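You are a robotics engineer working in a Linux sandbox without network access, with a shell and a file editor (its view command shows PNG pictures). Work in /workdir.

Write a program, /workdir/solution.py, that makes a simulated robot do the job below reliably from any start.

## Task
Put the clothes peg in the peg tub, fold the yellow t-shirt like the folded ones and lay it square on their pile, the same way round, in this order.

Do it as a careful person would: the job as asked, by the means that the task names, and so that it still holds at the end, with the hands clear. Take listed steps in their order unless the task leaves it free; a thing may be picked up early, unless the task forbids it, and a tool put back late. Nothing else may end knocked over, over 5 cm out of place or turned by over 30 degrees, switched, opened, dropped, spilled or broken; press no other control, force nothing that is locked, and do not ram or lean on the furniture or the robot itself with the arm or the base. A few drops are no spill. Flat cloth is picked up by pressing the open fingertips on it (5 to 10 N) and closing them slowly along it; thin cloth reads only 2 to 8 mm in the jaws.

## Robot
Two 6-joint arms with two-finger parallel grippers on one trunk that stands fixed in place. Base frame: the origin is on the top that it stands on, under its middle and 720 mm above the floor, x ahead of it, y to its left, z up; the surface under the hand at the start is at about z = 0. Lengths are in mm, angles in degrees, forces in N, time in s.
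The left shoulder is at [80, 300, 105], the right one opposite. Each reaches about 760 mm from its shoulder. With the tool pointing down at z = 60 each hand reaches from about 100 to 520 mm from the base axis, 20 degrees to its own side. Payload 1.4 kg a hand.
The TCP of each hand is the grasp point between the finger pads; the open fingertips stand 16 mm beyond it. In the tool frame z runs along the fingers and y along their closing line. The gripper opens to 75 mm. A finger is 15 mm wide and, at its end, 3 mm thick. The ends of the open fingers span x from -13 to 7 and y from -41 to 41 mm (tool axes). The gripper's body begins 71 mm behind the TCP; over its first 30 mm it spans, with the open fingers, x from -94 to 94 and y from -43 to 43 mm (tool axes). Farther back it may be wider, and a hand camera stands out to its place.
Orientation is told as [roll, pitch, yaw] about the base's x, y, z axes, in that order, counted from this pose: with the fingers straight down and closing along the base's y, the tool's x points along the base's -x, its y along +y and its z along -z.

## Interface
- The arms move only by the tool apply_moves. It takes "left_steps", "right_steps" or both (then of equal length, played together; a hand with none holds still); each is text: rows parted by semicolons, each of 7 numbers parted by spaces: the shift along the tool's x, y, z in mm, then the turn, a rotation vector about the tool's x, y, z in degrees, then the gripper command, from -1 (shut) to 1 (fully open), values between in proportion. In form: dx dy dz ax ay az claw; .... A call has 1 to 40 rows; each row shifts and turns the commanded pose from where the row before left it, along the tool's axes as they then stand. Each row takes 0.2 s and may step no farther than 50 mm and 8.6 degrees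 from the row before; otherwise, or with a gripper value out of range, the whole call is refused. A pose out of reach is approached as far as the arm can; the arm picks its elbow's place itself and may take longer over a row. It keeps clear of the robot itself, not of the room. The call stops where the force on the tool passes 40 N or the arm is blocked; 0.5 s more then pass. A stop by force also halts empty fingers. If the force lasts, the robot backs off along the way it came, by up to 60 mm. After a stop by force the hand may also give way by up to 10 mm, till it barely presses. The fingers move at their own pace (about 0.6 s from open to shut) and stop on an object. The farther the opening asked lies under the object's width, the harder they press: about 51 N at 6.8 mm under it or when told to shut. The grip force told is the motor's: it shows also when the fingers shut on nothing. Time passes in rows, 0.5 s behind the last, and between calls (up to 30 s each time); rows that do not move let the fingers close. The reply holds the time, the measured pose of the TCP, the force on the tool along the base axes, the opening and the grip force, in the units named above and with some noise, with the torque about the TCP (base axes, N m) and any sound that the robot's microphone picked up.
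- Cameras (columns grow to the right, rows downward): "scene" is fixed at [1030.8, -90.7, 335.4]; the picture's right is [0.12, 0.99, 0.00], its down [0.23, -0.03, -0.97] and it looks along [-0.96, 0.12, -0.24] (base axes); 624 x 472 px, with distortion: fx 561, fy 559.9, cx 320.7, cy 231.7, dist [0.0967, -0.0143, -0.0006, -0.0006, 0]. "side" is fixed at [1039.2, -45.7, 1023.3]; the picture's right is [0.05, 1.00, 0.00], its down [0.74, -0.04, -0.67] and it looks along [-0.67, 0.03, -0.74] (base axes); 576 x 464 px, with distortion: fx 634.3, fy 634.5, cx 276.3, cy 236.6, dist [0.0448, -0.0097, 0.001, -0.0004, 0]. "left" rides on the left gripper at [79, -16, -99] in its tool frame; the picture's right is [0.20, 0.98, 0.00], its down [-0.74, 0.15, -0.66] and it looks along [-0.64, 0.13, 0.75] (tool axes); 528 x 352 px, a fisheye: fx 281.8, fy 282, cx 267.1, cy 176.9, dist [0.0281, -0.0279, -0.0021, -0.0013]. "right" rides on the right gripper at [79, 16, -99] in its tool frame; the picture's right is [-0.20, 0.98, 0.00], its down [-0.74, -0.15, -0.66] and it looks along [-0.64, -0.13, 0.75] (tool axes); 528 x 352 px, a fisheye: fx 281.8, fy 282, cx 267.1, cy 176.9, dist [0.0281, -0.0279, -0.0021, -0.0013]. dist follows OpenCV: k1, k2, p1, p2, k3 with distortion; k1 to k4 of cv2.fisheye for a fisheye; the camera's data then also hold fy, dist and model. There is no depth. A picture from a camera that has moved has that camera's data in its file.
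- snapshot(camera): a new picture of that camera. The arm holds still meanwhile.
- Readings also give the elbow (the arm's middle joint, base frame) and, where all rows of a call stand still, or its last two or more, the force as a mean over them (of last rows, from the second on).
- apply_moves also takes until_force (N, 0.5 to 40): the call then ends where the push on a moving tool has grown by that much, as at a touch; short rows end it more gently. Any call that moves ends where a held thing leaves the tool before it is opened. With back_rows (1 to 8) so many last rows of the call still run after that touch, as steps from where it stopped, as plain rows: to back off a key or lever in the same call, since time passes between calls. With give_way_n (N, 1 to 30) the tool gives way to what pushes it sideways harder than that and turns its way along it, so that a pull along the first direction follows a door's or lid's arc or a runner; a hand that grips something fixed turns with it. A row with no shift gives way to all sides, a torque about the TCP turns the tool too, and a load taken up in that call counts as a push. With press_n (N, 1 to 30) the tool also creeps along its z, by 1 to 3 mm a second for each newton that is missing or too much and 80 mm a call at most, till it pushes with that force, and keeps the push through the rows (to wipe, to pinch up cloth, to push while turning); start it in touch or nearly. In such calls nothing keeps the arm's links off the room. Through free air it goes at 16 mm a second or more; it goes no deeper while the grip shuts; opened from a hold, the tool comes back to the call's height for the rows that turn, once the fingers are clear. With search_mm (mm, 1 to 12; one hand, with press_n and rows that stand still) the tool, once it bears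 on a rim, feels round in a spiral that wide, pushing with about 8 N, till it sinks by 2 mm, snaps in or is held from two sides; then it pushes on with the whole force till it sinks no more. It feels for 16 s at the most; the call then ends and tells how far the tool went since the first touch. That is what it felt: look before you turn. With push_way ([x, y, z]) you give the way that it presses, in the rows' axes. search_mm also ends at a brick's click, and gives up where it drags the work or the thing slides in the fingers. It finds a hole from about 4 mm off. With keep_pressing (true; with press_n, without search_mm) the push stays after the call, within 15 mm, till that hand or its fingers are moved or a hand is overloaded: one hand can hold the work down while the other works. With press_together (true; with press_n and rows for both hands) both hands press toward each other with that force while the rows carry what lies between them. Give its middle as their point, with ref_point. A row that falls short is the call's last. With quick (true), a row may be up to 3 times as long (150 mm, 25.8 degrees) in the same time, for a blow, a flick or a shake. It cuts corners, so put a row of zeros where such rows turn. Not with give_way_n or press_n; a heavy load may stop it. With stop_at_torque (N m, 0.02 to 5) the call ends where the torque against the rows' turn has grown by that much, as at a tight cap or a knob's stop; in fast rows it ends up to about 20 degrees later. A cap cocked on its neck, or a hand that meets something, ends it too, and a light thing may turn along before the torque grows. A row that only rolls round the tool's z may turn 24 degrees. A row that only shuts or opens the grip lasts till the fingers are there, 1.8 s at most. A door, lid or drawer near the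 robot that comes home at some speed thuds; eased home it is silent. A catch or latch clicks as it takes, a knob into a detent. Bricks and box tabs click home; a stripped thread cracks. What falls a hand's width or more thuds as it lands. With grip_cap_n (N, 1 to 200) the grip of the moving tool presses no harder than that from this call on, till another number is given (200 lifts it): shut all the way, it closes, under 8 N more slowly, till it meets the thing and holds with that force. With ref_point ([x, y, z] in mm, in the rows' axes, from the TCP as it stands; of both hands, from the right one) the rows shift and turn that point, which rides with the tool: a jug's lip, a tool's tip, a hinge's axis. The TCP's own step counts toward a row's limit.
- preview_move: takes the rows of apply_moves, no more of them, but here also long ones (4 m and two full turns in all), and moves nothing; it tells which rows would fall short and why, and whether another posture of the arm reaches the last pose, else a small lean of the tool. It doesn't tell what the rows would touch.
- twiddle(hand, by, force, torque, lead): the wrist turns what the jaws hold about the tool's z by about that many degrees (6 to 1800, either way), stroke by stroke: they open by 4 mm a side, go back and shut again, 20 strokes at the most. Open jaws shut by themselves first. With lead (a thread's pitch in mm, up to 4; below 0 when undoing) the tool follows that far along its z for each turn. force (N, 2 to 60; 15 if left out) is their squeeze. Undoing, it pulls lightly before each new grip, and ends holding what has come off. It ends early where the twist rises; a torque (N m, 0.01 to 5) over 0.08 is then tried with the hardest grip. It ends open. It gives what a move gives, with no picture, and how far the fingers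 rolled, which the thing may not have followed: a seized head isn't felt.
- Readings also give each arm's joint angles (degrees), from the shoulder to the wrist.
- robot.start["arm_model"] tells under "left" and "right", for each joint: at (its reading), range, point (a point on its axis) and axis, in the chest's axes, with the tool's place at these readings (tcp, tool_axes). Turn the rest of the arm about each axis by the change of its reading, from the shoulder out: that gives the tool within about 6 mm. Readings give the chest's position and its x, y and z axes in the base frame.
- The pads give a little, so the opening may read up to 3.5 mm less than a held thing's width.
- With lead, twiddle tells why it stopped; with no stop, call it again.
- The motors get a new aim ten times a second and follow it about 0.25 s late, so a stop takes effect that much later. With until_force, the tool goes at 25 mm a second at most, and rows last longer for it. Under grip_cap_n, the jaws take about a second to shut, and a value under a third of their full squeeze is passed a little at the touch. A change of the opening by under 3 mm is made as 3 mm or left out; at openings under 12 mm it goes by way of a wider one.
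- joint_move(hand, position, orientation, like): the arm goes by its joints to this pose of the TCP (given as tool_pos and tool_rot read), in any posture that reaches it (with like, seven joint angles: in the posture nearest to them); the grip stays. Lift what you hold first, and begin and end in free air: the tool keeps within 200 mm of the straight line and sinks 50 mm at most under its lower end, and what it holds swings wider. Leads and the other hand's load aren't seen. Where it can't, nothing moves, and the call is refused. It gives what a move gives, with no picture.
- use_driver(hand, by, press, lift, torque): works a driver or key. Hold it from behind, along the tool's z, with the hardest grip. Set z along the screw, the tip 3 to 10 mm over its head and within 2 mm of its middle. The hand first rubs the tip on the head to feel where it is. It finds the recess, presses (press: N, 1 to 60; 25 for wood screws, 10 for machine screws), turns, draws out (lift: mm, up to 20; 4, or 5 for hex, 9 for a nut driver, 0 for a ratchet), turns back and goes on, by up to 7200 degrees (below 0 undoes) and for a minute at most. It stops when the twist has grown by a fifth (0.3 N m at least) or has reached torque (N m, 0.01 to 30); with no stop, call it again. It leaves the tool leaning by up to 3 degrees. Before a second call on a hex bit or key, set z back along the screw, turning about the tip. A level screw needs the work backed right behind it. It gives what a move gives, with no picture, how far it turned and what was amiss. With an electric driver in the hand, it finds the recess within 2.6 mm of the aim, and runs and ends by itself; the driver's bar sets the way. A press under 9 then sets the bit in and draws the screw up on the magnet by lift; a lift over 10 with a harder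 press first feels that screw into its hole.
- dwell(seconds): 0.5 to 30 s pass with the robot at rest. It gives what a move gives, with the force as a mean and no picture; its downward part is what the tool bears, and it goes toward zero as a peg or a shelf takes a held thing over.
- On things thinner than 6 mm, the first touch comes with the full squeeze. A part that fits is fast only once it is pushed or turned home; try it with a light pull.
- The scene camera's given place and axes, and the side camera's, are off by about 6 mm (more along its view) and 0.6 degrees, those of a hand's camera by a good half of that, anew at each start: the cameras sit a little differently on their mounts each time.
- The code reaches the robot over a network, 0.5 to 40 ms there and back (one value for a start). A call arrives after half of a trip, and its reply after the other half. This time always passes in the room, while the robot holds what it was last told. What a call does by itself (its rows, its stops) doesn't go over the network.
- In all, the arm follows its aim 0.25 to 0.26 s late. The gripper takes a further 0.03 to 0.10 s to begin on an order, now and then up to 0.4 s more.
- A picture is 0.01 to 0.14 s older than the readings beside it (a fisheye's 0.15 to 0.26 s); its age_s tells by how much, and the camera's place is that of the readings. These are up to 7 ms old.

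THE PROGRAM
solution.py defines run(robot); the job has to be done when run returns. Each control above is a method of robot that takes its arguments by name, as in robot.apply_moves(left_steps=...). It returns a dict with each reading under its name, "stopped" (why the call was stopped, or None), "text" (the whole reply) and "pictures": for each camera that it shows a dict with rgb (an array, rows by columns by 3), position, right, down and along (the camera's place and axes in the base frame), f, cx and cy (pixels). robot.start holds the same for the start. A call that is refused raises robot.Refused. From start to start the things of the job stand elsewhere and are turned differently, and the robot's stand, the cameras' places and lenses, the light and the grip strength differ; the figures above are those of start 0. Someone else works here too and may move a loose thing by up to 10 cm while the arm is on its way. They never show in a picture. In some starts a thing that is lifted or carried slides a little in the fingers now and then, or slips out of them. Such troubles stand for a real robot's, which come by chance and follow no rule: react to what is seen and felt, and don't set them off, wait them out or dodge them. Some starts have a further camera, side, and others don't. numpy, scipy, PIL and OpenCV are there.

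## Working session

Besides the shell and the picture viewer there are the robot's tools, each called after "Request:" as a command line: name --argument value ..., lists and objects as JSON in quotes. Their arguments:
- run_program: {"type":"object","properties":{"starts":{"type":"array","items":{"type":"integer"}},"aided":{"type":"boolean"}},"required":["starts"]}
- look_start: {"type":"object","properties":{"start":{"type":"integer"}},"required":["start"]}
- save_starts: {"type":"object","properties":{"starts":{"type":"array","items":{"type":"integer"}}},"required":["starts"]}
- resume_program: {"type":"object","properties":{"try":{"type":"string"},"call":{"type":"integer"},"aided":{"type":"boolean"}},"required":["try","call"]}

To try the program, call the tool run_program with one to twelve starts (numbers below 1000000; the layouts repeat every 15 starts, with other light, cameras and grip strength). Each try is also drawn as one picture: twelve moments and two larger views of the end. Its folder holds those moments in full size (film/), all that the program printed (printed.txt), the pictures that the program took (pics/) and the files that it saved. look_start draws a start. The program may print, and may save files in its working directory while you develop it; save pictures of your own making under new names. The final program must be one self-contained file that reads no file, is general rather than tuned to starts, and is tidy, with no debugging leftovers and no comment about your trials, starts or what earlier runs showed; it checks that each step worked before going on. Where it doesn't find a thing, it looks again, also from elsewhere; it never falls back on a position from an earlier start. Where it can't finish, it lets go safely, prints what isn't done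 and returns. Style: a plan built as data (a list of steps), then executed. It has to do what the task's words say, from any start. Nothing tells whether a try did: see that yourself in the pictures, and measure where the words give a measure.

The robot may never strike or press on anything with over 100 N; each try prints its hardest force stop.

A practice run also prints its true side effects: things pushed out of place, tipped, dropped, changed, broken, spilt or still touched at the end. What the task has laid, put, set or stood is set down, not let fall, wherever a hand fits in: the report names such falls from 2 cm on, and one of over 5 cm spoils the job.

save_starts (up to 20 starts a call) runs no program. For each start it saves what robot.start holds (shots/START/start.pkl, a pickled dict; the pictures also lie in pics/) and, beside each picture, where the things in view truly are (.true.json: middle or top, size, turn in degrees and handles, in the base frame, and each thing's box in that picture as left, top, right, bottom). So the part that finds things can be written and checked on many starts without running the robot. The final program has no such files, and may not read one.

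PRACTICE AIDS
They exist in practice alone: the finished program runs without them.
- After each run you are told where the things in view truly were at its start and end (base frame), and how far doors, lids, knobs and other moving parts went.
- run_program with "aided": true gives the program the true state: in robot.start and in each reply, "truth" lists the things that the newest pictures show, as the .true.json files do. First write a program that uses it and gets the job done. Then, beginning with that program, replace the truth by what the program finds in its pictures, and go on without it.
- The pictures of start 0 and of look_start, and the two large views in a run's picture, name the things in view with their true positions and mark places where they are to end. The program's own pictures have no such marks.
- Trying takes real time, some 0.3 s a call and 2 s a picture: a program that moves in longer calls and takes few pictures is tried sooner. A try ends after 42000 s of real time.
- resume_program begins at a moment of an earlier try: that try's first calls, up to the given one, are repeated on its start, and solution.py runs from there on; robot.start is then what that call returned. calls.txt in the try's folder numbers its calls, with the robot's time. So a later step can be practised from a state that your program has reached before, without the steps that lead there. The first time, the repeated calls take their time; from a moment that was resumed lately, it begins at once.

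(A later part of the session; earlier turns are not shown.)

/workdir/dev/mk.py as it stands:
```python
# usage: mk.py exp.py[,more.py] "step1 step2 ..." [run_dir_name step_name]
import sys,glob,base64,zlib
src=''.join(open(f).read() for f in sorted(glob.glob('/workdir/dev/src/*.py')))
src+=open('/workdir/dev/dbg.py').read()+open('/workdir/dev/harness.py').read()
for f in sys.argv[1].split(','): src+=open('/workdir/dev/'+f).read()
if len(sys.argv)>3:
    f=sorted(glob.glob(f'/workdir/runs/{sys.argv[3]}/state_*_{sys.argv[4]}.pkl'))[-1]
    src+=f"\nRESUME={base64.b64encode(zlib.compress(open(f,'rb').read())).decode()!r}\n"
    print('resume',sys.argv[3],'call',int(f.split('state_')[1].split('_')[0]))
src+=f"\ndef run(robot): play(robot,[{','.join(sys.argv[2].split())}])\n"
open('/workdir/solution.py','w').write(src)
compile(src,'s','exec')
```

```bash
cd /workdir && cat dev/src/f_job.py
```

```text
# ---------------------------------------------------------------- the job

SIDE = dict(left=1, right=-1)
# Joint readings, alike for both arms.
LOOK = np.array([-15, -12, 93, 74, 31, 78.0])
ASIDE = np.array([-40, -20, 70, 70, 90, 0.0])
SURVEY = ([-4, 13, 39, 36, 34, -103], [20, 28, 30, 80, 94, -107], [17, 10, 79, 83, 99, -88], [60, -29, 120, 72, 146, -109],
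          [52, -36, 84, 59, 124, 110], [-55, -32, 74, 82, 91, 106], [-4, 30, 65, 81, 49, 96], LOOK)
FAST = dict(quick=True, speed=500)
BRISK = dict(quick=True, speed=300)
HELD, FIRM = 0.25, 1.75  # mm between the jaws that tell of cloth, and of a whole ridge of it


@dataclass
class Kind:
    """How a loose thing is told in the pictures."""
    name: str
    find: object
    colour: tuple
    level: float


PEG = Kind("clothes peg", find_peg, RED, PEG_HEIGHT / 2)
TUB = Kind("peg tub", find_tub, GREEN, TUB_HEIGHT)


@dataclass
class Nip:
    """A pinch at an edge: one finger stands on the cloth, the other sweeps the edge up to it."""
    edge: np.ndarray
    inward: float
    heading: float  # of the ridge between the jaws, at right angles to `inward`
    depth: float = 26.0
    thick: float = 3.0
    z: float = 0.0

    @property
    def opening(self):
        return self.depth + 14


class Robot:
    """What the hands can do, and what they have seen."""

    def __init__(self, robot):
        self.hands = Hands(robot)
        self.table = self.pile = self.tub_home = None
        self.middle = 0.0  # y of the line on which the shirt is folded

    def go(self, holding=(), **options):
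        """Moves the hands named in the options; those in `holding` have to hold cloth after it."""
        ways = {hand: options.pop(hand) for hand in HANDS if hand in options}
        if not self.hands.move(ways, **options):
            raise Trouble(f"a move was cut short ({self.hands.reading['stopped'] or 'out of reach'})")
        if options.get("fine") and not options.get("touching"):
            for hand, listed in ways.items():
                if self.hands.tip(hand)[2] > listed[-1].tip[2] + 12:
                    raise Trouble(f"something is in the way of the {hand} hand")
        for hand in holding:
            if self.hands.opening(hand) < HELD:
                raise Trouble(f"the {hand} hand holds no cloth")

    def go_both(self, pairs, **options):
        self.go(**dict(zip(HANDS, zip(*pairs))), **options)

    def view(self, hand, spot, height, offset=(0.0, 0.0), **more):
        joints = self.hands.vantage(hand, spot, height, self.table, offset)
        self.go(**{hand: [Way(joints=joints, **more)]}, rest=1, **FAST)
        return self.hands.picture(hand)

    def overlook(self, hands=HANDS):
        turned = {hand: LOOK - [SIDE[hand] * self.middle / 6, 0, 0, 0, 0, 0] for hand in hands}
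        self.go(**{hand: [Way(joints=turned[hand], opening=OPEN)] for hand in hands}, rest=1, **FAST)
        return [self.hands.picture(hand) for hand in hands]

    def cloth(self, hands=HANDS, z=3.0):
        return Cloth(self.overlook(hands), self.table, self.pile, z)

    def clearance(self, xy):
        """How much room the tub and the pile leave to the fingers."""
        return np.minimum(self.tub.outside(xy), self.pile.outside(xy) + 10)

    def stance(self, hand, nip):
        """The heading, tilt and lean for a nip that the arm reaches with its elbow well bent."""
        arm, side = self.hands.arms[hand], np.sign(wrap(nip.inward - nip.heading))
        turned, tilt, off = (a.ravel() for a in np.meshgrid(np.r_[-60:61:5.0], np.r_[-20:56:2.5], np.r_[-6:25:3.0]))
        lean = bearing([nip.opening, nip.thick]) + off
        tools = tool_axes(nip.heading + turned, tilt, side * lean)
        cost = np.abs(turned) + turned ** 2 / 40 + 0.4 * np.abs(tilt) + np.maximum(2.5 * off, -4 * off)
        for z in nip.z, nip.z + 70:
            joints, margin = arm.inverse(at_height(nip.edge, z) - tools @ TIP, tools)
            cost += 30 * np.maximum(MARGIN + 2 - margin, 0) + 4 * np.maximum(42 - joints[:, 2] - arm.crook, 0)
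        for end in -90, -45, 0, 45, 90:
            body = nip.edge + (tools @ [end, 0, -100])[:, :2]
            cost += 4 * np.maximum(98 - np.linalg.norm(body - arm.base, axis=1), 0)
        best = cost.argmin()
        return nip.heading + turned[best], tilt[best], side * lean[best], cost[best]

    def nip(self, force=7.0, **nips):
        """Takes hold of the cloth's edge with one hand or both; gives each hand's heading and tilt."""
        if any(self.clearance(nip.edge) < 35 for nip in nips.values()):
            raise Trouble("the cloth lies too close to the tub or the pile")
        stances = {hand: self.stance(hand, nip)[:3] for hand, nip in nips.items()}

        def ways(*stages):
            listed = {}
            for hand, nip in nips.items():
                tool = tool_axes(*stances[hand])
                inward = unit(stances[hand][0] + 90 * np.sign(wrap(nip.inward - nip.heading)))
                listed[hand] = []
                for z, opening, more in stages:
                    opening = nip.opening if opening is None else opening
                    xy = nip.edge + inward * (nip.depth - opening / 2 - 2)
                    listed[hand].append(Way(at_height(xy, nip.z + z + dip(tool, opening)), tool, opening, **more))
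            return listed

        self.go(**ways((120, None, {}), (75, None, {})), **FAST)
        self.go(**ways((38, None, {})))
        for z in -1, -4, -7:
            self.go(**ways((15, None, {})), fine=True)
            self.go(**ways((z + 2, None, dict(press=force - 1, rows=2)), (z, 12, dict(press=force, rows=3)),
                           (z - 1, 4, dict(press=force))), fine=True, touching=True)
            nips = {hand: replace(nip, edge=nip.edge + 12 * unit(nip.inward))
                    for hand, nip in nips.items() if self.hands.opening(hand) < (FIRM if z > -7 else HELD)}
            if not nips:
                return {hand: stance[:2] for hand, stance in stances.items()}
            self.go(**{hand: [self.hands.shifted(hand, [0, 0, 6], opening=30, rows=2), listed[0]]
                       for hand, listed in ways((35, None, {})).items()}, speed=150)
        raise Trouble(f"the {min(nips)} hand caught no cloth")

    def let_go(self, hands=HANDS, away=(0.0, 0.0), opening=32.0, up=90.0):
        self.go(**{hand: [Way(opening=opening), self.hands.shifted(hand, at_height(np.multiply(away, [1, SIDE[hand]]), up))]
                   for hand in hands}, **BRISK)

    def recover(self, trouble):
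        """Sets down over the table whatever the hands still hold, and lets go."""
        print(f"Trying again: {trouble}.")
        hands, ways = self.hands, {}
        for hand in HANDS:
            tip = hands.tip(hand)
            if HELD < hands.opening(hand) < 30 and tip[2] > 45:
                xy = np.array([np.clip(tip[0], 240, 360), np.clip(tip[1], self.middle - 200, self.middle + 200)])
                ways[hand] = [hands.aloft(hand, xy, z, 0) for z in (max(tip[2], 120), 45)]
        if ways:
            hands.move(ways, **BRISK)
        for hand in HANDS:
            up = max(0, 130 - hands.tip(hand)[2])
            hands.move({hand: [Way(opening=max(45, hands.opening(hand))), hands.shifted(hand, [0, 0, up])]}, grip_cap_n=200)


def look_round(job):
    """Checks the arms against their cameras and finds the table."""
    hands, pictures = job.hands, []
    job.go(**{hand: [hands.shifted(hand, [0, 0, 130])] for hand in HANDS})
    for joints in SURVEY:
        job.go(left=[Way(joints=joints)], right=[Way(joints=joints)], rest=2, **FAST)
        pictures += [hands.picture(hand) for hand in HANDS]
    calibrate(hands.arms, pictures)
    job.table = find_table(pictures)
    job.pictures = pictures


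def look_at_pile(job, rough):
    """The top of the pile, if a closer look shows a rectangle there."""
    spot = at_height(rough.middle, rough.top)
    pictures = [job.view("left", spot, 380, offset) for offset in ((90, -150), (0, 0))]
    calibrate(job.hands.arms, job.pictures + pictures)
    for pile, fill in find_piles(pictures, job.table, level_of(pictures, rough)):
        if fill > 0.8 and norm(pile.middle - rough.middle) < 130:
            return pile
    return None


def find_the_pile(job):
    for rough, _ in find_piles(job.pictures, job.table, 40.0):
        job.pile = look_at_pile(job, rough)
        if job.pile:
            job.middle = next((y for y in np.r_[0:-200:-10.0] if job.pile.outside(POINTS + [90, y]).min() > 20), -200.0)
            job.go(left=[Way(joints=LOOK)], **FAST)
            return
    raise Trouble("the pile of folded t-shirts isn't to be seen")


def spot(job, kind, rough):
    """Looks at a thing from above, first where it is thought to be, then over the rest of the table."""
    spots = [] if rough is None else [(rough.middle, 280)]
    for xy, height in spots + [((300, y), 450) for y in (-200, -400, 0)]:
        found = kind.find([job.view("right", at_height(xy, 0), height)], job.table)
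        if found and norm(found.middle - xy) > 45:
            found = kind.find([job.view("right", at_height(found.middle, 0), 280)], job.table)
        if found:
            return found
    raise Trouble(f"the {kind.name} isn't to be seen")


def hover(job, kind, thing, ways):
    """Brings the right hand over a thing, and follows it if it has been moved meanwhile; gives its place."""
    for _ in range(4):
        job.go(right=ways(thing), rest=1, **FAST)
        if lies_in(job.hands.picture("right"), job.table, thing, kind.colour, kind.level):
            return thing
        thing = spot(job, kind, thing)
    raise Trouble(f"the {kind.name} isn't where it was seen")


def handy(job, hand, xy, heading, period):
    """The heading, of those that are as good, that suits the wrist best."""
    azimuth = job.hands.arms[hand].azimuth(xy)
    return azimuth + wrap(heading - azimuth, period)


def in_tub(peg, tub):
    return peg is not None and tub.outside(peg.middle) < -15


def put_peg_in_tub(job):
    hands = job.hands

    def over(box, period, z, opening=None):
        tool = tool_axes(handy(job, "right", box.middle, box.heading, period))
        tool = hands.arms["right"].within_reach(at_height(box.middle, 60), tool)[1]
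        return Way(at_height(box.middle, z + dip(tool, 45)), tool, opening)

    job.go(right=[Way(opening=OPEN)], grip_cap_n=200)
    tub = spot(job, TUB, find_tub(job.pictures, job.table))
    peg = spot(job, PEG, find_peg(job.pictures, job.table))
    if not in_tub(peg, tub):
        peg = hover(job, PEG, peg, lambda peg: [over(peg, 180, z, 60) for z in (130, 65)])
        job.go(right=[over(peg, 180, 35)])
        job.go(right=[over(peg, 180, 3)], fine=True, speed=120)
        job.go(right=[Way(opening=0)], grip_cap_n=15, touching=True)
        job.go(right=[hands.shifted("right", [0, 0, 110])])
        tub = hover(job, TUB, spot(job, TUB, tub), lambda tub: [over(tub, 90, 120)])
        if hands.opening("right") < 4:
            raise Trouble("the clothes peg isn't in the hand")
        job.go(right=[over(tub, 90, 75)])
        job.go(right=[over(tub, 90, 8)], fine=True, speed=120)
        job.go(right=[Way(opening=42), over(tub, 90, 110), Way(opening=OPEN)], grip_cap_n=200)
    check_peg(job, tub)


def check_peg(job, tub):
    job.tub = spot(job, TUB, tub)
    if not in_tub(find_peg([job.hands.picture("right")], job.table), job.tub):
        raise Trouble("the clothes peg isn't in the tub")


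def carry_tub(job, goal):
    """Carries the tub by a wall, and sets it down on a goal."""
    hands, hand, tub = job.hands, "right", job.tub
    goal, arm = goal.facing(tub.heading), hands.arms[hand]

    def grip(box, wall, flip, z, **more):
        return way(box.middle + (tub.size.mean() / 2 - 2) * unit(box.heading + wall), z, box.heading + wall + flip, **more)

    def ease(choice):
        ways = [grip(box, *choice, 45) for box in (tub, goal)]
        joints, margin = arm.inverse(np.array([w.tip - w.tool @ TIP for w in ways]), np.array([w.tool for w in ways]))
        return min(margin.min(), 25) - np.abs(joints[:, 5]).max() / 20

    choice = max(((wall, flip) for wall in (0, 90, 180, 270) for flip in (90, -90)), key=ease)
    tub = hover(job, TUB, tub, lambda found: [grip(found.facing(tub.heading), *choice, 125, opening=36)]).facing(tub.heading)
    job.go(**{hand: [grip(tub, *choice, 75)]})
    job.go(**{hand: [grip(tub, *choice, 28)]}, fine=True, speed=120)
    job.go(**{hand: [Way(opening=0)]}, grip_cap_n=25, touching=True)
    if hands.opening(hand) < HELD:
        raise Trouble("the peg tub isn't in the hand")
    job.go(**{hand: [grip(tub, *choice, 42), grip(goal, *choice, 42)]}, speed=150)
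    job.go(**{hand: [grip(goal, *choice, 27)]}, speed=80, fine=True, touching=True)
    job.go(**{hand: [Way(opening=30), grip(goal, *choice, 130), Way(opening=OPEN)]}, grip_cap_n=200)
    check_peg(job, goal)
    if norm(job.tub.middle - goal.middle) > 20 or abs(wrap(job.tub.heading - goal.heading, 90)) > 15:
        raise Trouble("the peg tub doesn't stand where it should")


def make_room(job):
    """Sets the tub aside, in the table's front right corner."""
    corner = replace(job.table, middle=job.table.corners(-62)[1])
    job.tub_home = job.tub_home or job.tub
    if norm(job.tub.middle - corner.middle) > 25:
        carry_tub(job, corner)


def put_tub_back(job):
    job.tub = spot(job, TUB, job.tub)
    if norm(job.tub.middle - job.tub_home.middle) > 15 or abs(wrap(job.tub.heading - job.tub_home.heading, 90)) > 10:
        carry_tub(job, job.tub_home)
```

```bash
cd /workdir && cat dev/src/g_spread.py
```

```text
# ---------------------------------------------------------------- spreading the shirt

COLLAR_X = 50.0  # the collar's top lies no nearer to the robot


def front(job, y=0.0):
    """The x of the table's front edge."""
    return np.interp(y, *job.table.corners()[1:3].T[::-1])


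def pile_edge(job):
    """The y at which the pile begins."""
    return job.pile.corners()[:, 1].min()


def clear_line(job):
    """The y of a line along which the whole shirt passes between the tub and the pile."""
    return min(25, pile_edge(job) - 305)


def corner_nip(job, hand, cloth, corner, depth=38.0):
    """A nip as near to a corner as the tub, the pile and the table's edge allow."""
    cramped = np.maximum(45 - job.clearance(cloth.rim), 0) + np.maximum(cloth.rim[:, 0] + 25 - front(job, corner[1]), 0)
    corner = cloth.rim[(np.linalg.norm(cloth.rim - corner, axis=1) + 10 * cramped).argmin()]
    inward = bearing(cloth.around(corner, 55) - corner)
    return Nip(corner, inward, handy(job, hand, corner, inward + 90, 180), depth)


def take_up(job, **nips):
    """Nips the shirt and lifts it a little."""
    hands, stances = job.hands, job.nip(**nips)
    job.go(**{hand: [hands.aloft(hand, hands.tip(hand), 120, stances[hand][0])] for hand in nips}, holding=nips, **BRISK)


def fetch_corner(job, cloth, corner):
    """The right hand draws a corner to where the left one reaches it."""
    hands, goal = job.hands, np.array([min(390, front(job) - 70), job.middle + 60])
    take_up(job, right=corner_nip(job, "right", cloth, corner))
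    job.go(right=[hands.aloft("right", xy, z, hands.heading("right")) for xy, z in ((goal - [30, 110], 170), (goal, 20))],
           holding=["right"], **BRISK)
    job.let_go(["right"], away=(0, -20), opening=45)
    cloth = job.cloth()
    tips = cloth.tips()
    return cloth, tips[np.linalg.norm(tips - goal, axis=1).argmin()]


def take_far_end(job, holder, taker):
    """One hand draws the shirt out into a band; the other one takes the band's end."""
    hands, side = job.hands, SIDE[holder]
    x, first = min(310, front(job) - 140), job.middle / 4 - side * 130
    last = min(290, pile_edge(job)) if side > 0 else job.middle - 260
    path = (first + side * 70, 380), (first, 590), (first + side * 80, 520), (last, 600 - 0.9 * abs(last - first))
    job.go(**{holder: [hands.aloft(holder, (x, y), z, -side * 30) for y, z in path]}, holding=[holder], **BRISK)
    pictures = []
    for y in first + side * np.array([50, 220]):
        pictures.append(job.view(taker, np.array([x, y, 0]), 380, (0, -side * 50)))
        if patches(coloured(pictures, YELLOW, 3.0, job.pile)[0], 15000):
            break
    band = Cloth(pictures, job.table, job.pile)
    take_up(job, **{taker: corner_nip(job, taker, band, band.outermost(-side * 115), 30)})


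def level_pair(job, x, y, z, span, heading=0.0):
    return tuple(job.hands.aloft(hand, (x, y + side * span / 2), z, -side * heading) for hand, side in SIDE.items())


def stretch(job, x, y, z, heading, step, give):
    """Draws the hands apart till the cloth holds them back; gives the span at which it is just taut."""
    hands = job.hands
    span = min(norm(hands.tip("left") - hands.tip("right")), 440)
    job.go_both([level_pair(job, 380, y, 320, span - 20, heading), level_pair(job, x, y, z, span - 10, heading)], holding=HANDS, **BRISK)
    for span in np.r_[span + step:640:step]:
        job.go_both([level_pair(job, x, y, z, span, heading)], holding=HANDS, touching=True, speed=150)
        got = norm(hands.tip("left") - hands.tip("right"))
        if span - got > give:
            break
    return got - give / 3


def draw_on(job, y, span, length, far, headings, clear):
    """Hangs the shirt beyond the table's front edge and draws it on toward the robot.

    Its lower end, `length` under the hands, comes to lie at x = `far`, or else as near as the hands can bring it."""
    start, base = min(555, front(job) + 20), job.hands.arms["left"].base
    aside = min(abs(base[1] - span / 2 - side * y) for side in (1, -1))
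    end = max(base[0] + np.sqrt(max(clear ** 2 - aside ** 2, 0)), COLLAR_X + LENGTH - length)
    far = far or end + length
    xs = np.linspace(start - 100, end, 5)
    path = [(start, length + 55), (start, start + length - far - 25), *zip(xs, np.maximum(xs + length - far, 14)), (end, 14)]
    job.go_both([level_pair(job, x, y, z, span, np.interp(x, [end + 85, start], headings[::-1])) for x, z in path],
                holding=HANDS, quick=True, speed=220)
    job.let_go(away=(-5, 5), opening=36)


def lay_by_ends(job, cloth, corner):
    """Takes the shirt by two ends that lie far apart, and lays it down as suits them."""
    if job.hands.arms["left"].radius(corner) > 470:
        cloth, corner = fetch_corner(job, cloth, corner)
    job.go(right=[Way(joints=ASIDE)], **FAST)
    take_up(job, left=corner_nip(job, "left", cloth, corner))
    for holder, taker in HANDS, HANDS[::-1]:
        if holder == "right":
            job.go(left=[Way(opening=OPEN), Way(), Way(joints=ASIDE)], **FAST)
        take_far_end(job, holder, taker)
        span = stretch(job, 350, clear_line(job), 420, 0, 30, 26)
        if span > 460:
            break
    if span > 555:
        return lay_shoulders_first(job)
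    draw_on(job, clear_line(job), span, 370, front(job) - 40, (0, 0), 185)
    return "body"


def lay_by_diagonal(job, cloth, corner):
    """Takes the shirt by the left sleeve and by the right corner of its hem."""
    near = cloth.rim[cloth.rim[:, 0] < corner[0] - 90]
    sleeve = near[(near @ unit(75)).argmax()]
    take_up(job, left=corner_nip(job, "left", cloth, sleeve), right=corner_nip(job, "right", cloth, corner))
    return lay_shoulders_first(job)


def lay_shoulders_first(job):
    """Held from a sleeve to the far corner of the hem, the shirt is laid down away from the robot."""
    hands, y, room = job.hands, clear_line(job), min(front(job) - 340, 205)

    def pair(*places):
        return tuple(hands.aloft(hand, (x, y + off), z, 0) for hand, (x, off, z) in zip(HANDS, places))

    job.go_both([pair((320, 205, 300), (340, -265, 430)), pair((290, 220, 340), (310, -285, 520)),
                 pair((258, 205, 290), (282, -270, 465))], holding=HANDS, rest=2, **BRISK)
    job.go_both([pair((250, 205, 250), (285, -270, 425)), pair((275, 210, 185), (285 + 0.25 * room, -262, 360)),
                 pair((280 + 0.25 * room, 225, 100), (285 + 0.6 * room, -240, 275)),
                 pair((325 + 0.3 * room, 240, 22), (285 + room, -185, 170))], holding=HANDS, quick=True, speed=220)
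    job.go(left=[Way(opening=40), hands.shifted("left", [20, 10, 100]), Way()],
           right=[Way(), hands.aloft("right", (285 + 0.8 * room, y - 120), 70, 0), Way(opening=40)], **BRISK)
    job.let_go(["right"], opening=40)
    return "shoulders"


def lay_by_shoulders(job, cloth, frame, reach=187):
    """Taken up beside the shoulder seams, the shirt is laid with its collar toward the robot."""
    edge, nips = cloth.top_edge(), {}
    fitted = np.linalg.norm(edge - frame.point(*PATTERN[0]), axis=1).argmin()
    collar = int(np.median([fitted, len(edge) / 2 + 8, TOP_EDGE]))
    collar = fitted if abs(fitted - collar) < 30 else collar
    for hand, side in SIDE.items():
        before, point, after = edge[np.clip(collar + side * reach + np.array([-30, 0, 30]), 0, len(edge) - 1)]
        inward = wrap(bearing(after - before) - 90)
        nips[hand] = Nip(point, inward, inward - side * 90)
    take_up(job, **nips)
    span = stretch(job, min(555, front(job) + 20), job.middle, 470, 95, 15, 15)
    draw_on(job, job.middle, span, LENGTH - 69, None, (95, 128), 125)
    return "all"


def table_end(job, frame):
    """How far the table reaches down the shirt."""
    return (front(job, frame.middle[1]) - frame.middle[0]) / unit(frame.heading)[0]


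def flat_frame(job, cloth, frame):
    """The shirt's frame, if it lies spread on its chest, straight before the robot."""
    if cloth.face < 0 or abs(frame.heading) > 15 or min(cloth.matched(frame, ["shoulder"], side, 16) for side in (1, -1)) < 0.4:
        return None
    downs = np.linspace(235, min(LENGTH - 45, table_end(job, frame) - 25), 6)
    sides = np.array([[cloth.crossing(frame.point(down, 0), frame.heading + turned) for down in downs] for turned in (90, -90)])
    frame = replace(frame, heading=bearing(sides.mean((0, 1)) - frame.middle))
    down, out = frame.local(cloth.rim).T
    sleeves = min((side * out[down < 230]).max() for side in (1, -1))
    if (np.abs(np.abs(frame.local(sides)[..., 1]) - HALF_WIDTH + 4).max() < 18 and sleeves > 205
            and abs(frame.heading) < 8 and abs(frame.middle[1] - job.middle) < 40):
        return frame
    return None


def spread_shirt(job):
    """Each lay frees the parts of the shirt by which the next one takes it."""
    freed = [None]
    for attempt in range(14):
        cloth = job.cloth()
        frame, fit = cloth.lie()
        job.shirt = flat_frame(job, cloth, frame) if freed[-1] == "all" else None
        if job.shirt:
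            return
        hem = cloth.hem()
        worse = min(cloth.matched(frame, ["shoulder"], side, 14) for side in (1, -1))
        shoulders = fit > 0.33 and abs(frame.heading) < 50 and (freed[-1] == "shoulders" or worse > 0.5)
        chest_up = fit > 0.33 and cloth.face < 0 and freed[-1] != "body"
        try:
            if chest_up:
                freed.append(lay_by_ends(job, cloth, cloth.outermost(-90, 1)))
            elif shoulders and freed[-2:] != ["all", "all"]:
                freed.append(lay_by_shoulders(job, cloth, frame))
            elif freed[-1] != "shoulders" and hem and abs(hem.heading) > 120:
                freed.append(lay_by_diagonal(job, cloth, hem.point(0, hem.size[1] / 2)))
            elif freed[-1] == "all":
                freed.append(lay_by_diagonal(job, cloth, cloth.outermost(-35, 1)))
            else:
                freed.append(lay_by_ends(job, cloth, cloth.outermost(-90 if attempt % 3 == 0 else 60, 1)))
        except Trouble as trouble:
            freed.append(None)
            job.recover(trouble)
    raise Trouble("the t-shirt couldn't be spread out")
```

```bash
cd /workdir && cat dev/src/h_fold.py dev/src/i_pile.py
```

```text
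# ---------------------------------------------------------------- folding

CREASE = 103.0  # from the shirt's middle line to the creases along it
HALF = 240.0  # from the collar's top to the crease across it


def follow(job, z=3.0):
    """Looks at the shirt, and shifts its frame to where the collar now lies."""
    cloth, frame = job.cloth(z=z), job.shirt
    near = (POINTS[:, 0] < 20) & (np.abs(POINTS[:, 1]) < 75)
    shifts = np.stack(np.meshgrid(np.r_[-15:25:1.5], np.r_[-20:21:1.5], 0.0), -1).reshape(-1, 3)
    merit = cloth.agreement(np.r_[frame.middle, frame.heading] + shifts, 5)[:, near].mean(1)
    best = (merit - np.linalg.norm(shifts, axis=1) / 300).argmax()
    job.shirt = replace(frame, middle=frame.middle + shifts[best, :2])
    return cloth


def hem_end(job, cloth):
    """How far down the shirt's frame the hem lies, on the table or just over its edge."""
    frame, end = job.shirt, table_end(job, job.shirt)
    last = min(frame.local(cloth.crossing(frame.point(HALF, out), frame.heading))[0] for out in (-60, 60))
    return last if last < end - 8 else max(last, min(LENGTH, end + 28))


def side_nips(job, cloth, down, *sizes):
    """Nips at both sides of the shirt, so far down it, or else as far as the table reaches."""
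    frame = job.shirt
    middle = frame.point(min(down, table_end(job, frame) - 20), 0)
    return {hand: Nip(cloth.crossing(middle, frame.heading + side * 90), frame.heading - side * 90, frame.heading, *sizes)
            for hand, side in SIDE.items()}


def fetch_hem(job):
    """Draws a hem that hangs over the table's edge up on to it; the slack lies in a pleat."""
    frame = job.shirt
    back = LENGTH - table_end(job, frame) + 20
    if back < 48:
        return
    job.nip(**side_nips(job, job.cloth(), LENGTH))
    tips = [frame.local(job.hands.tip(hand)) for hand in HANDS]
    job.go_both([tuple(way(frame.point(down - share * back, out + side * 7), z, frame.heading, 10, -side * 15)
                       for (down, out), side in zip(tips, (1, -1)))
                 for share, z in ((0.1, 28), (0.5, 20 + 0.35 * back), (0.9, 32), (1, 18))], holding=HANDS, speed=150)
    job.go_both([(Way(opening=16),) * 2, *(tuple(job.hands.shifted(hand, [0, side * out, up]) for hand, side in SIDE.items())
                                           for out, up in ((30, -4), (45, 80)))], speed=200)


def fold_inward(job, nips, shift, under, wipe):
    """Takes edges over the creases and a little way down the shirt, and wipes them off on a thickness of cloth."""
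    hands, frame = job.hands, job.shirt
    stances = job.nip(**nips)
    starts = {hand: frame.local(hands.tip(hand)) for hand in nips}

    def at(hand, angle, z, arch=0.0, beyond=0.0, **more):
        (heading, tilt), (down, out), side = stances[hand], starts[hand], SIDE[hand]
        radius, share, mirrored = side * out - CREASE, angle / 180, 2 * frame.heading - heading
        xy = frame.point(down + shift * (1 - unit(angle)[0]) / 2, side * (CREASE + radius * unit(angle)[0]))
        tool = tool_axes(heading + (mirrored - heading) * share, tilt, side * 22 * share * (wipe > 0))
        z += arch * radius + under * share + dip(tool, 8)
        return Way(at_height(xy + beyond * unit(mirrored - side * 90), z), tool, **more)

    job.go(**{hand: [at(hand, 45, 8, 0.55), at(hand, 90, 8, 0.8), at(hand, 135, 8, 0.55), at(hand, 180, 12)] for hand in nips},
           holding=nips, quick=True, speed=160)
    job.go(**{hand: [at(hand, 180, 7), at(hand, 180, 7, 0, wipe / 10, opening=14 if wipe else 24), at(hand, 180, 9, 0, wipe),
                     at(hand, 180, 70, 0, 1.4 * wipe)] for hand in nips}, fine=True, speed=150)


def fold_corners(job):
    """Folds both corners of the hem in, slantwise, so as not to pull at the sleeves."""
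    cloth = follow(job)
    fold_inward(job, side_nips(job, cloth, hem_end(job, cloth) - 35), -30, 5, 0)


def fold_sleeves(job):
    for hand, side in SIDE.items():
        cloth, frame = follow(job), job.shirt
        edge = cloth.nearest(frame.point(*np.average(PATTERN[4:6], 0, (0.4, 0.6)) * [1, side]))
        fold_inward(job, {hand: Nip(edge, frame.heading - side * 115, frame.heading - side * 25)}, -8, 9, 40)


def fold_in_half(job):
    """Both hands draw the shirt out by its hem, and take that over to the collar."""
    cloth, frame = follow(job, 8), job.shirt
    crease = HALF + np.clip(min(275, front(job) - 150) - frame.point(HALF / 2, 0)[0], 45, 100)
    last = hem_end(job, cloth)
    job.nip(**side_nips(job, cloth, last - 28, 33, 9))
    tips = np.array([frame.local(job.hands.tip(hand)) for hand in HANDS])
    down = tips[:, 0].mean()
    radius, half = LENGTH - HALF - (last - down), max(np.ptp(tips[:, 1]) / 2 + 6, 72)

    def pair(angle, z, lean, roll, tilt=0.0, wider=0.0, beyond=0.0):
        along = crease + radius * unit(angle)[0] + 12 * angle / 180 - beyond
        middle = tips[:, 1].mean() * (1 - angle / 180)
        return tuple(way(frame.point(along, middle + side * (half + wider)), z, frame.heading, tilt, -side * lean, side * roll)
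                     for side in (1, -1))

    arc = [pair(angle, 18 + share * radius, *turned) for angle, share, *turned in (
        (8, 0.1, 22, 8, 35), (50, 0.62, 42, 50, 25), (95, 0.85, 42, 95, 15), (130, 0.62, 40, 122, 5), (160, 0.26, 38, 143))]
    job.go_both([pair(8, 30, 15, 4, 22, beyond=crease + radius - down - 15), arc[0]], holding=HANDS, speed=150)
    job.go_both([*arc[1:], pair(180, 24, 36, 152)], holding=HANDS, quick=True, speed=170)
    job.go_both([(Way(opening=22),) * 2, pair(180, 32, 34, 150, 0, 22), pair(180, 75, 30, 140, 0, 40),
                 pair(180, 150, 15, 110, 10, 60, -40)], quick=True, speed=200)


# ---------------------------------------------------------------- on to the pile

PACK_HEIGHT = 14.0
TRAIL = 190.0  # a dragged pack swings into line within about this distance


def find_pack(job):
    """The folded shirt's silhouette and its rectangle."""
    cloth = job.cloth(z=PACK_HEIGHT)
    return cloth, cloth.rectangle(0)


def turn_over(job, hand="right", apex=170):
    """Turns the folded shirt over like a page, so that it lies chest up beside the pile."""
    cloth, pack = find_pack(job)
    job.go(**{other: [Way(joints=ASIDE)] for other in HANDS if other != hand}, **FAST)
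    job.nip(8.0, **{hand: Nip(cloth.crossing(pack.middle, pack.heading - 90), pack.heading + 90, pack.heading, 42, PACK_HEIGHT)})
    along, first = pack.local(job.hands.tip(hand))
    last = next(across for across in np.r_[200:0:-5] if job.pile.outside(pack.point(along, across + 40)) > 25)

    def at(across, z, lean, **more):
        xy = pack.point(along, across)
        return way(xy, z, pack.heading, np.interp(job.hands.arms[hand].radius(xy), [400, 600], [0, 25]), lean, **more)

    back = min(first, last - 280)
    path = (first, 45, 20), (back, 0.7 * apex, 20), (back + 60, apex, 15), (last - 110, 0.92 * apex, 5), (last - 45, 85, -5), (last, 30, -15)
    job.go(**{hand: [at(*step) for step in path]}, holding=[hand], quick=True, speed=170)
    job.go(**{hand: [at(last, 18, -15), at(last + 5, 18, -15, opening=20), at(last + 40, 16, -15), at(last + 45, 100, 0)]},
           fine=True, speed=150)


def course(job, pack, along, bend):
    """The way of the hand that draws the pack by a point of its left edge, and the pack's places as it trails."""
    grip, share = np.array([along, pack.size[1] / 2 - 25]), np.linspace(0, 1, 25)[:, None]
    start, end = pack.point(*grip), job.pile.point(*grip)
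    path, places = start + (end - start) * share + 4 * share * (1 - share) * [bend, 0], [pack]
    for step, point in zip(np.diff(path, axis=0), path[1:]):
        swing = unit(bearing(step) - places[-1].heading - bearing(grip))[1] * norm(step) / TRAIL
        place = replace(pack, heading=places[-1].heading + np.degrees(swing))
        places.append(replace(place, middle=point - grip @ place.axes))
    return path, places


def lay_on_pile(job):
    """The left hand draws the folded shirt up on to the pile, in the way that makes it arrive square."""
    hands, pile, hand = job.hands, job.pile, "left"
    cloth, pack = find_pack(job)

    def cost(along, bend):
        places = course(job, pack, along, bend)[1]
        gap = min(place.outside(hands.arms[hand].base) for place in places)
        return abs(places[-1].heading - pile.heading) + max(55 - gap, 0) / 2 + (along / 25) ** 2 + (bend / 50) ** 2

    along, bend = min(((along, bend) for along in np.r_[-60:61:4.0] for bend in np.r_[-60:101:10.0]), key=lambda pair: cost(*pair))
    job.nip(8.0, **{hand: Nip(cloth.crossing(pack.point(along, 0), pack.heading + 90), pack.heading - 90, pack.heading, 42, PACK_HEIGHT)})
    path, places = course(job, pack, along, bend)
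    off = pack.local(hands.tip(hand)) - pack.local(path[0])
    top, wipe = pile.top + 7, np.clip(-job.table.outside(path[-1]) - 35, 10, 45)

    def at(index, z, beyond=0.0, **more):
        place = places[index] if index + 1 < len(path) else pile
        return way(path[index] + (off + [0, beyond]) @ place.axes, z, place.heading, 0, -20, **more)

    def height(index):
        return np.interp(norm(path[-1] - path[index]), [0, 110, 190, 270, 400], [top + 24, top + 40, top + 55, top + 45, 45])

    job.go(**{hand: [at(index, height(index)) for index in range(3, 25, 3)]}, holding=[hand], speed=130)
    job.go(**{hand: [at(24, top + 18), at(24, top + 18, 5, opening=20), at(24, top + 19, wipe), at(24, top + 90, wipe)]}, fine=True, speed=150)
```

```bash
cd /workdir && python3 dev/mk.py x1.py "look_round find_the_pile put_peg_in_tub make_room spread_shirt fetch_hem fold_corners fold_sleeves fold_in_half turn_over lay_on_pile look" && wc solution.py && cat dev/harness.py dev/dbg.py dev/sum.sh dev/pick.py
```

```text
 1716 10069 85685 solution.py

# ---- dev harness: steps with saved states
RESUME=None
def pack(v): return ('Box',v.__dict__) if isinstance(v,Box) else v
def unpack(v): return Box(**v[1]) if isinstance(v,tuple) and len(v)==2 and isinstance(v[0],str) and v[0]=='Box' else v
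def save_state(job,name):
    h=job.hands
    st=dict(start={k:v for k,v in h.robot.start.items() if k in('arm_model','chest position')},errors={k:a.errors for k,a in h.arms.items()},
            command=h.command,settled=h.settled,lag=h.lag,aperture=h.aperture,mounts=h.mounts,ncall=NCALL[0],things=dict(THINGS),
            attrs={k:pack(v) for k,v in job.__dict__.items() if k not in('hands','pics','pictures')})
    pickle.dump(st,open(f'state_{NCALL[0]:03d}_{name}.pkl','wb'))
def make_job(robot,cls):
    if RESUME is None: return cls(Spy(robot))
    import base64,zlib
    st=pickle.loads(zlib.decompress(base64.b64decode(RESUME))); THINGS.update(st['things']); NCALL[0]=st['ncall']
    spy=Spy(robot,{**st['start'],**robot.start,'pictures':{h:dict(rgb=0,position=[0]*3,right=[0]*3,down=[0]*3,along=[0]*3,f=1,cx=1,cy=1) for h in HANDS}})
    if 'left_tool_pos' not in spy.start: spy.start.update({k:v for k,v in robot.dwell(seconds=0.5).items() if k!='pictures'}); NCALL[0]+=1; note(spy.start)
    job=cls(spy); h=job.hands
    for k in HANDS: h.arms[k].errors=st['errors'][k]
    h.command,h.settled,h.lag,h.aperture,h.mounts=st['command'],st['settled'],st['lag'],st['aperture'],st['mounts']; job.__dict__.update({k:unpack(v) for k,v in st['attrs'].items()})
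    return job
def play(robot,steps):
    job=make_job(robot,Robot)
    try:
        for f in steps:
            say('==',f.__name__); f(job); save_state(job,f.__name__)
    except Exception:
        import traceback; say('FAILED',traceback.format_exc()[-700:])
    finally: dump(job)


import time, pickle, sys
LOG=open('log.txt','w'); T0=time.time(); THINGS={}; NCALL=[0]; REC=[]; CL=[]
def say(*a): print(*a,file=LOG,flush=True)
def I(v): return str(np.round(np.array(v,float)).astype(int).tolist()).replace(' ','')
def note(r):
    for t in r.get('truth') or []:
        n=t['name']
        if n.startswith('folded'): n+=str(int(t['centre'][2]//21))
        THINGS[n]=t
class Spy:
    def __init__(s,robot,start=None): s.r=robot; s.start=start or robot.start; s.Refused=robot.Refused; note(robot.start)
    def __getattr__(s,n):
        def f(**k):
            r=getattr(s.r,n)(**k); NCALL[0]+=1; note(r); return r
        return f
_move=Hands.move
def move(self,ways,*a,**k):
    t=self.reading['clock']; ok=_move(self,ways,*a,**k); L=self.reading; s=THINGS.get('yellow t-shirt'); f=sys._getframe(1)
    while f.f_code.co_name in('go','go_both'): f=f.f_back
    def one(h):
        p,R=self.pose(h); y=R[:,1]; w=[w for w in ways[h] if w.tip is not None]
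        return f"|{h[0]} {I(self.tip(h))}"+(f"e{I(self.tip(h)-w[-1].tip)}" if w else '')+f" h{self.heading(h):.0f} t{np.degrees(np.arccos(-R[2,2])):.0f} lv{np.degrees(np.arcsin(y[2])):.0f} F{I(L[h+'_ft_force'])} op{L[h+'_opening']}"
    say(f"[{NCALL[0]} {time.time()-T0:.0f}s {L['clock']:.0f}+{L['clock']-t:.1f}] {f.f_code.co_name}",*[x[:170] for x in L['text'].split('\n') if not x.startswith(('stops so far','left_','right_','left joints','right joints','chest','clock'))],*[one(h) for h in ways],*(['T',I(np.array(s['own_corners']+[s['neck']]))] if s and f.f_code.co_name in('overlook','view','stretch') else []))
    if f.f_code.co_name.startswith(SNAP) and ok: snap(self)
    return ok
SNAP=()
Hands.move=move
_pic=Hands.picture
def picture(self,hand):
    p=_pic(self,hand); p.call=NCALL[0]; p.truth=dict(THINGS); REC.append(p); return p
Hands.picture=picture
def dump(job):
    pickle.dump(dict(pics=[p.__dict__ for p in REC],errors={h:job.hands.arms[h].errors for h in HANDS},boxes={k:v.__dict__ for k,v in job.__dict__.items() if isinstance(v,Box)}),open('rec.pkl','wb'))
def snap(hands):
    try: hands.robot.snapshot(camera='side')
    except Exception as e: hands.robot.snapshot(camera='scene')
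# sum.sh run starts... : short story of each try
r=$1; shift
for s in "$@"; do echo "-- $s"; python3 - /workdir/runs/${r}_start$s/log.txt <<'P'
import sys,re
out=[];last=None
for l in open(sys.argv[1]):
    l=l.rstrip()
    m=re.match(r'\[(\d+) (\d+)s (\d+)\+\S+ (\w+)',l)
    if m:
        n=m[4]; t=m[2],m[3]
        if n=='take_up' or (n in('fold_inward','fold_in_half','carry_over') and last=='nip'): out.append(n[:6]+':'+'/'.join(re.findall(r'op([\d.]+)',l)))
        elif n in('draw_on','lay_shoulders_first','fetch_corner') and n!=last: out.append(n[:9])
        if 'reach' in l or 'stopped' in l: out.append('!'+l.split('] ',1)[1][:110])
        last=n
    elif l.startswith('fit'): out.append('\n  '+re.sub(r'\s+',' ',l).replace("'",''))
    elif l.startswith('=='): out.append(l[3:] if not re.search('look_round|pile$|peg|make_room',l) else '')
    elif l.strip(): out.append(l[:120] if not l.startswith(' ') else '')
print(' '.join(o for o in out if o),t)
P
done
# pick.py run start:index ... : orthos of the index-th overlook ; env X window, R res, C columns
exec(open('/workdir/dev/off.py').read())
run=sys.argv[1]; ims=[]; res=float(os.environ.get('R',1.4)); C=int(os.environ.get('C',3))
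X=[int(v) for v in os.environ.get('X','30,600,-300,340').split(',')]
for a in sys.argv[2:]:
    s,*ks=a.split(':'); d=f'{run}_start{s}'; P=load(d)
    G=[g for g in groups_of(P)[int(os.environ.get('SKIP',8)):] if len(g)==2 and {p.hand for p in g}=={'left','right'}]
    for k in ks:
        if not -len(G)<=int(k)<len(G): continue
        im=ortho(G[int(k)],*X,res=res,z=float(os.environ.get('Z',3))); cv2.putText(im,f'{s}:{k}',(5,18),0,.6,(255,255,255),2); ims.append(im)
while len(ims)%C: ims.append(ims[0]*0)
cv2.imwrite('/workdir/view/a.png',np.vstack([np.hstack(ims[i:i+C]) for i in range(0,len(ims),C)]))
```

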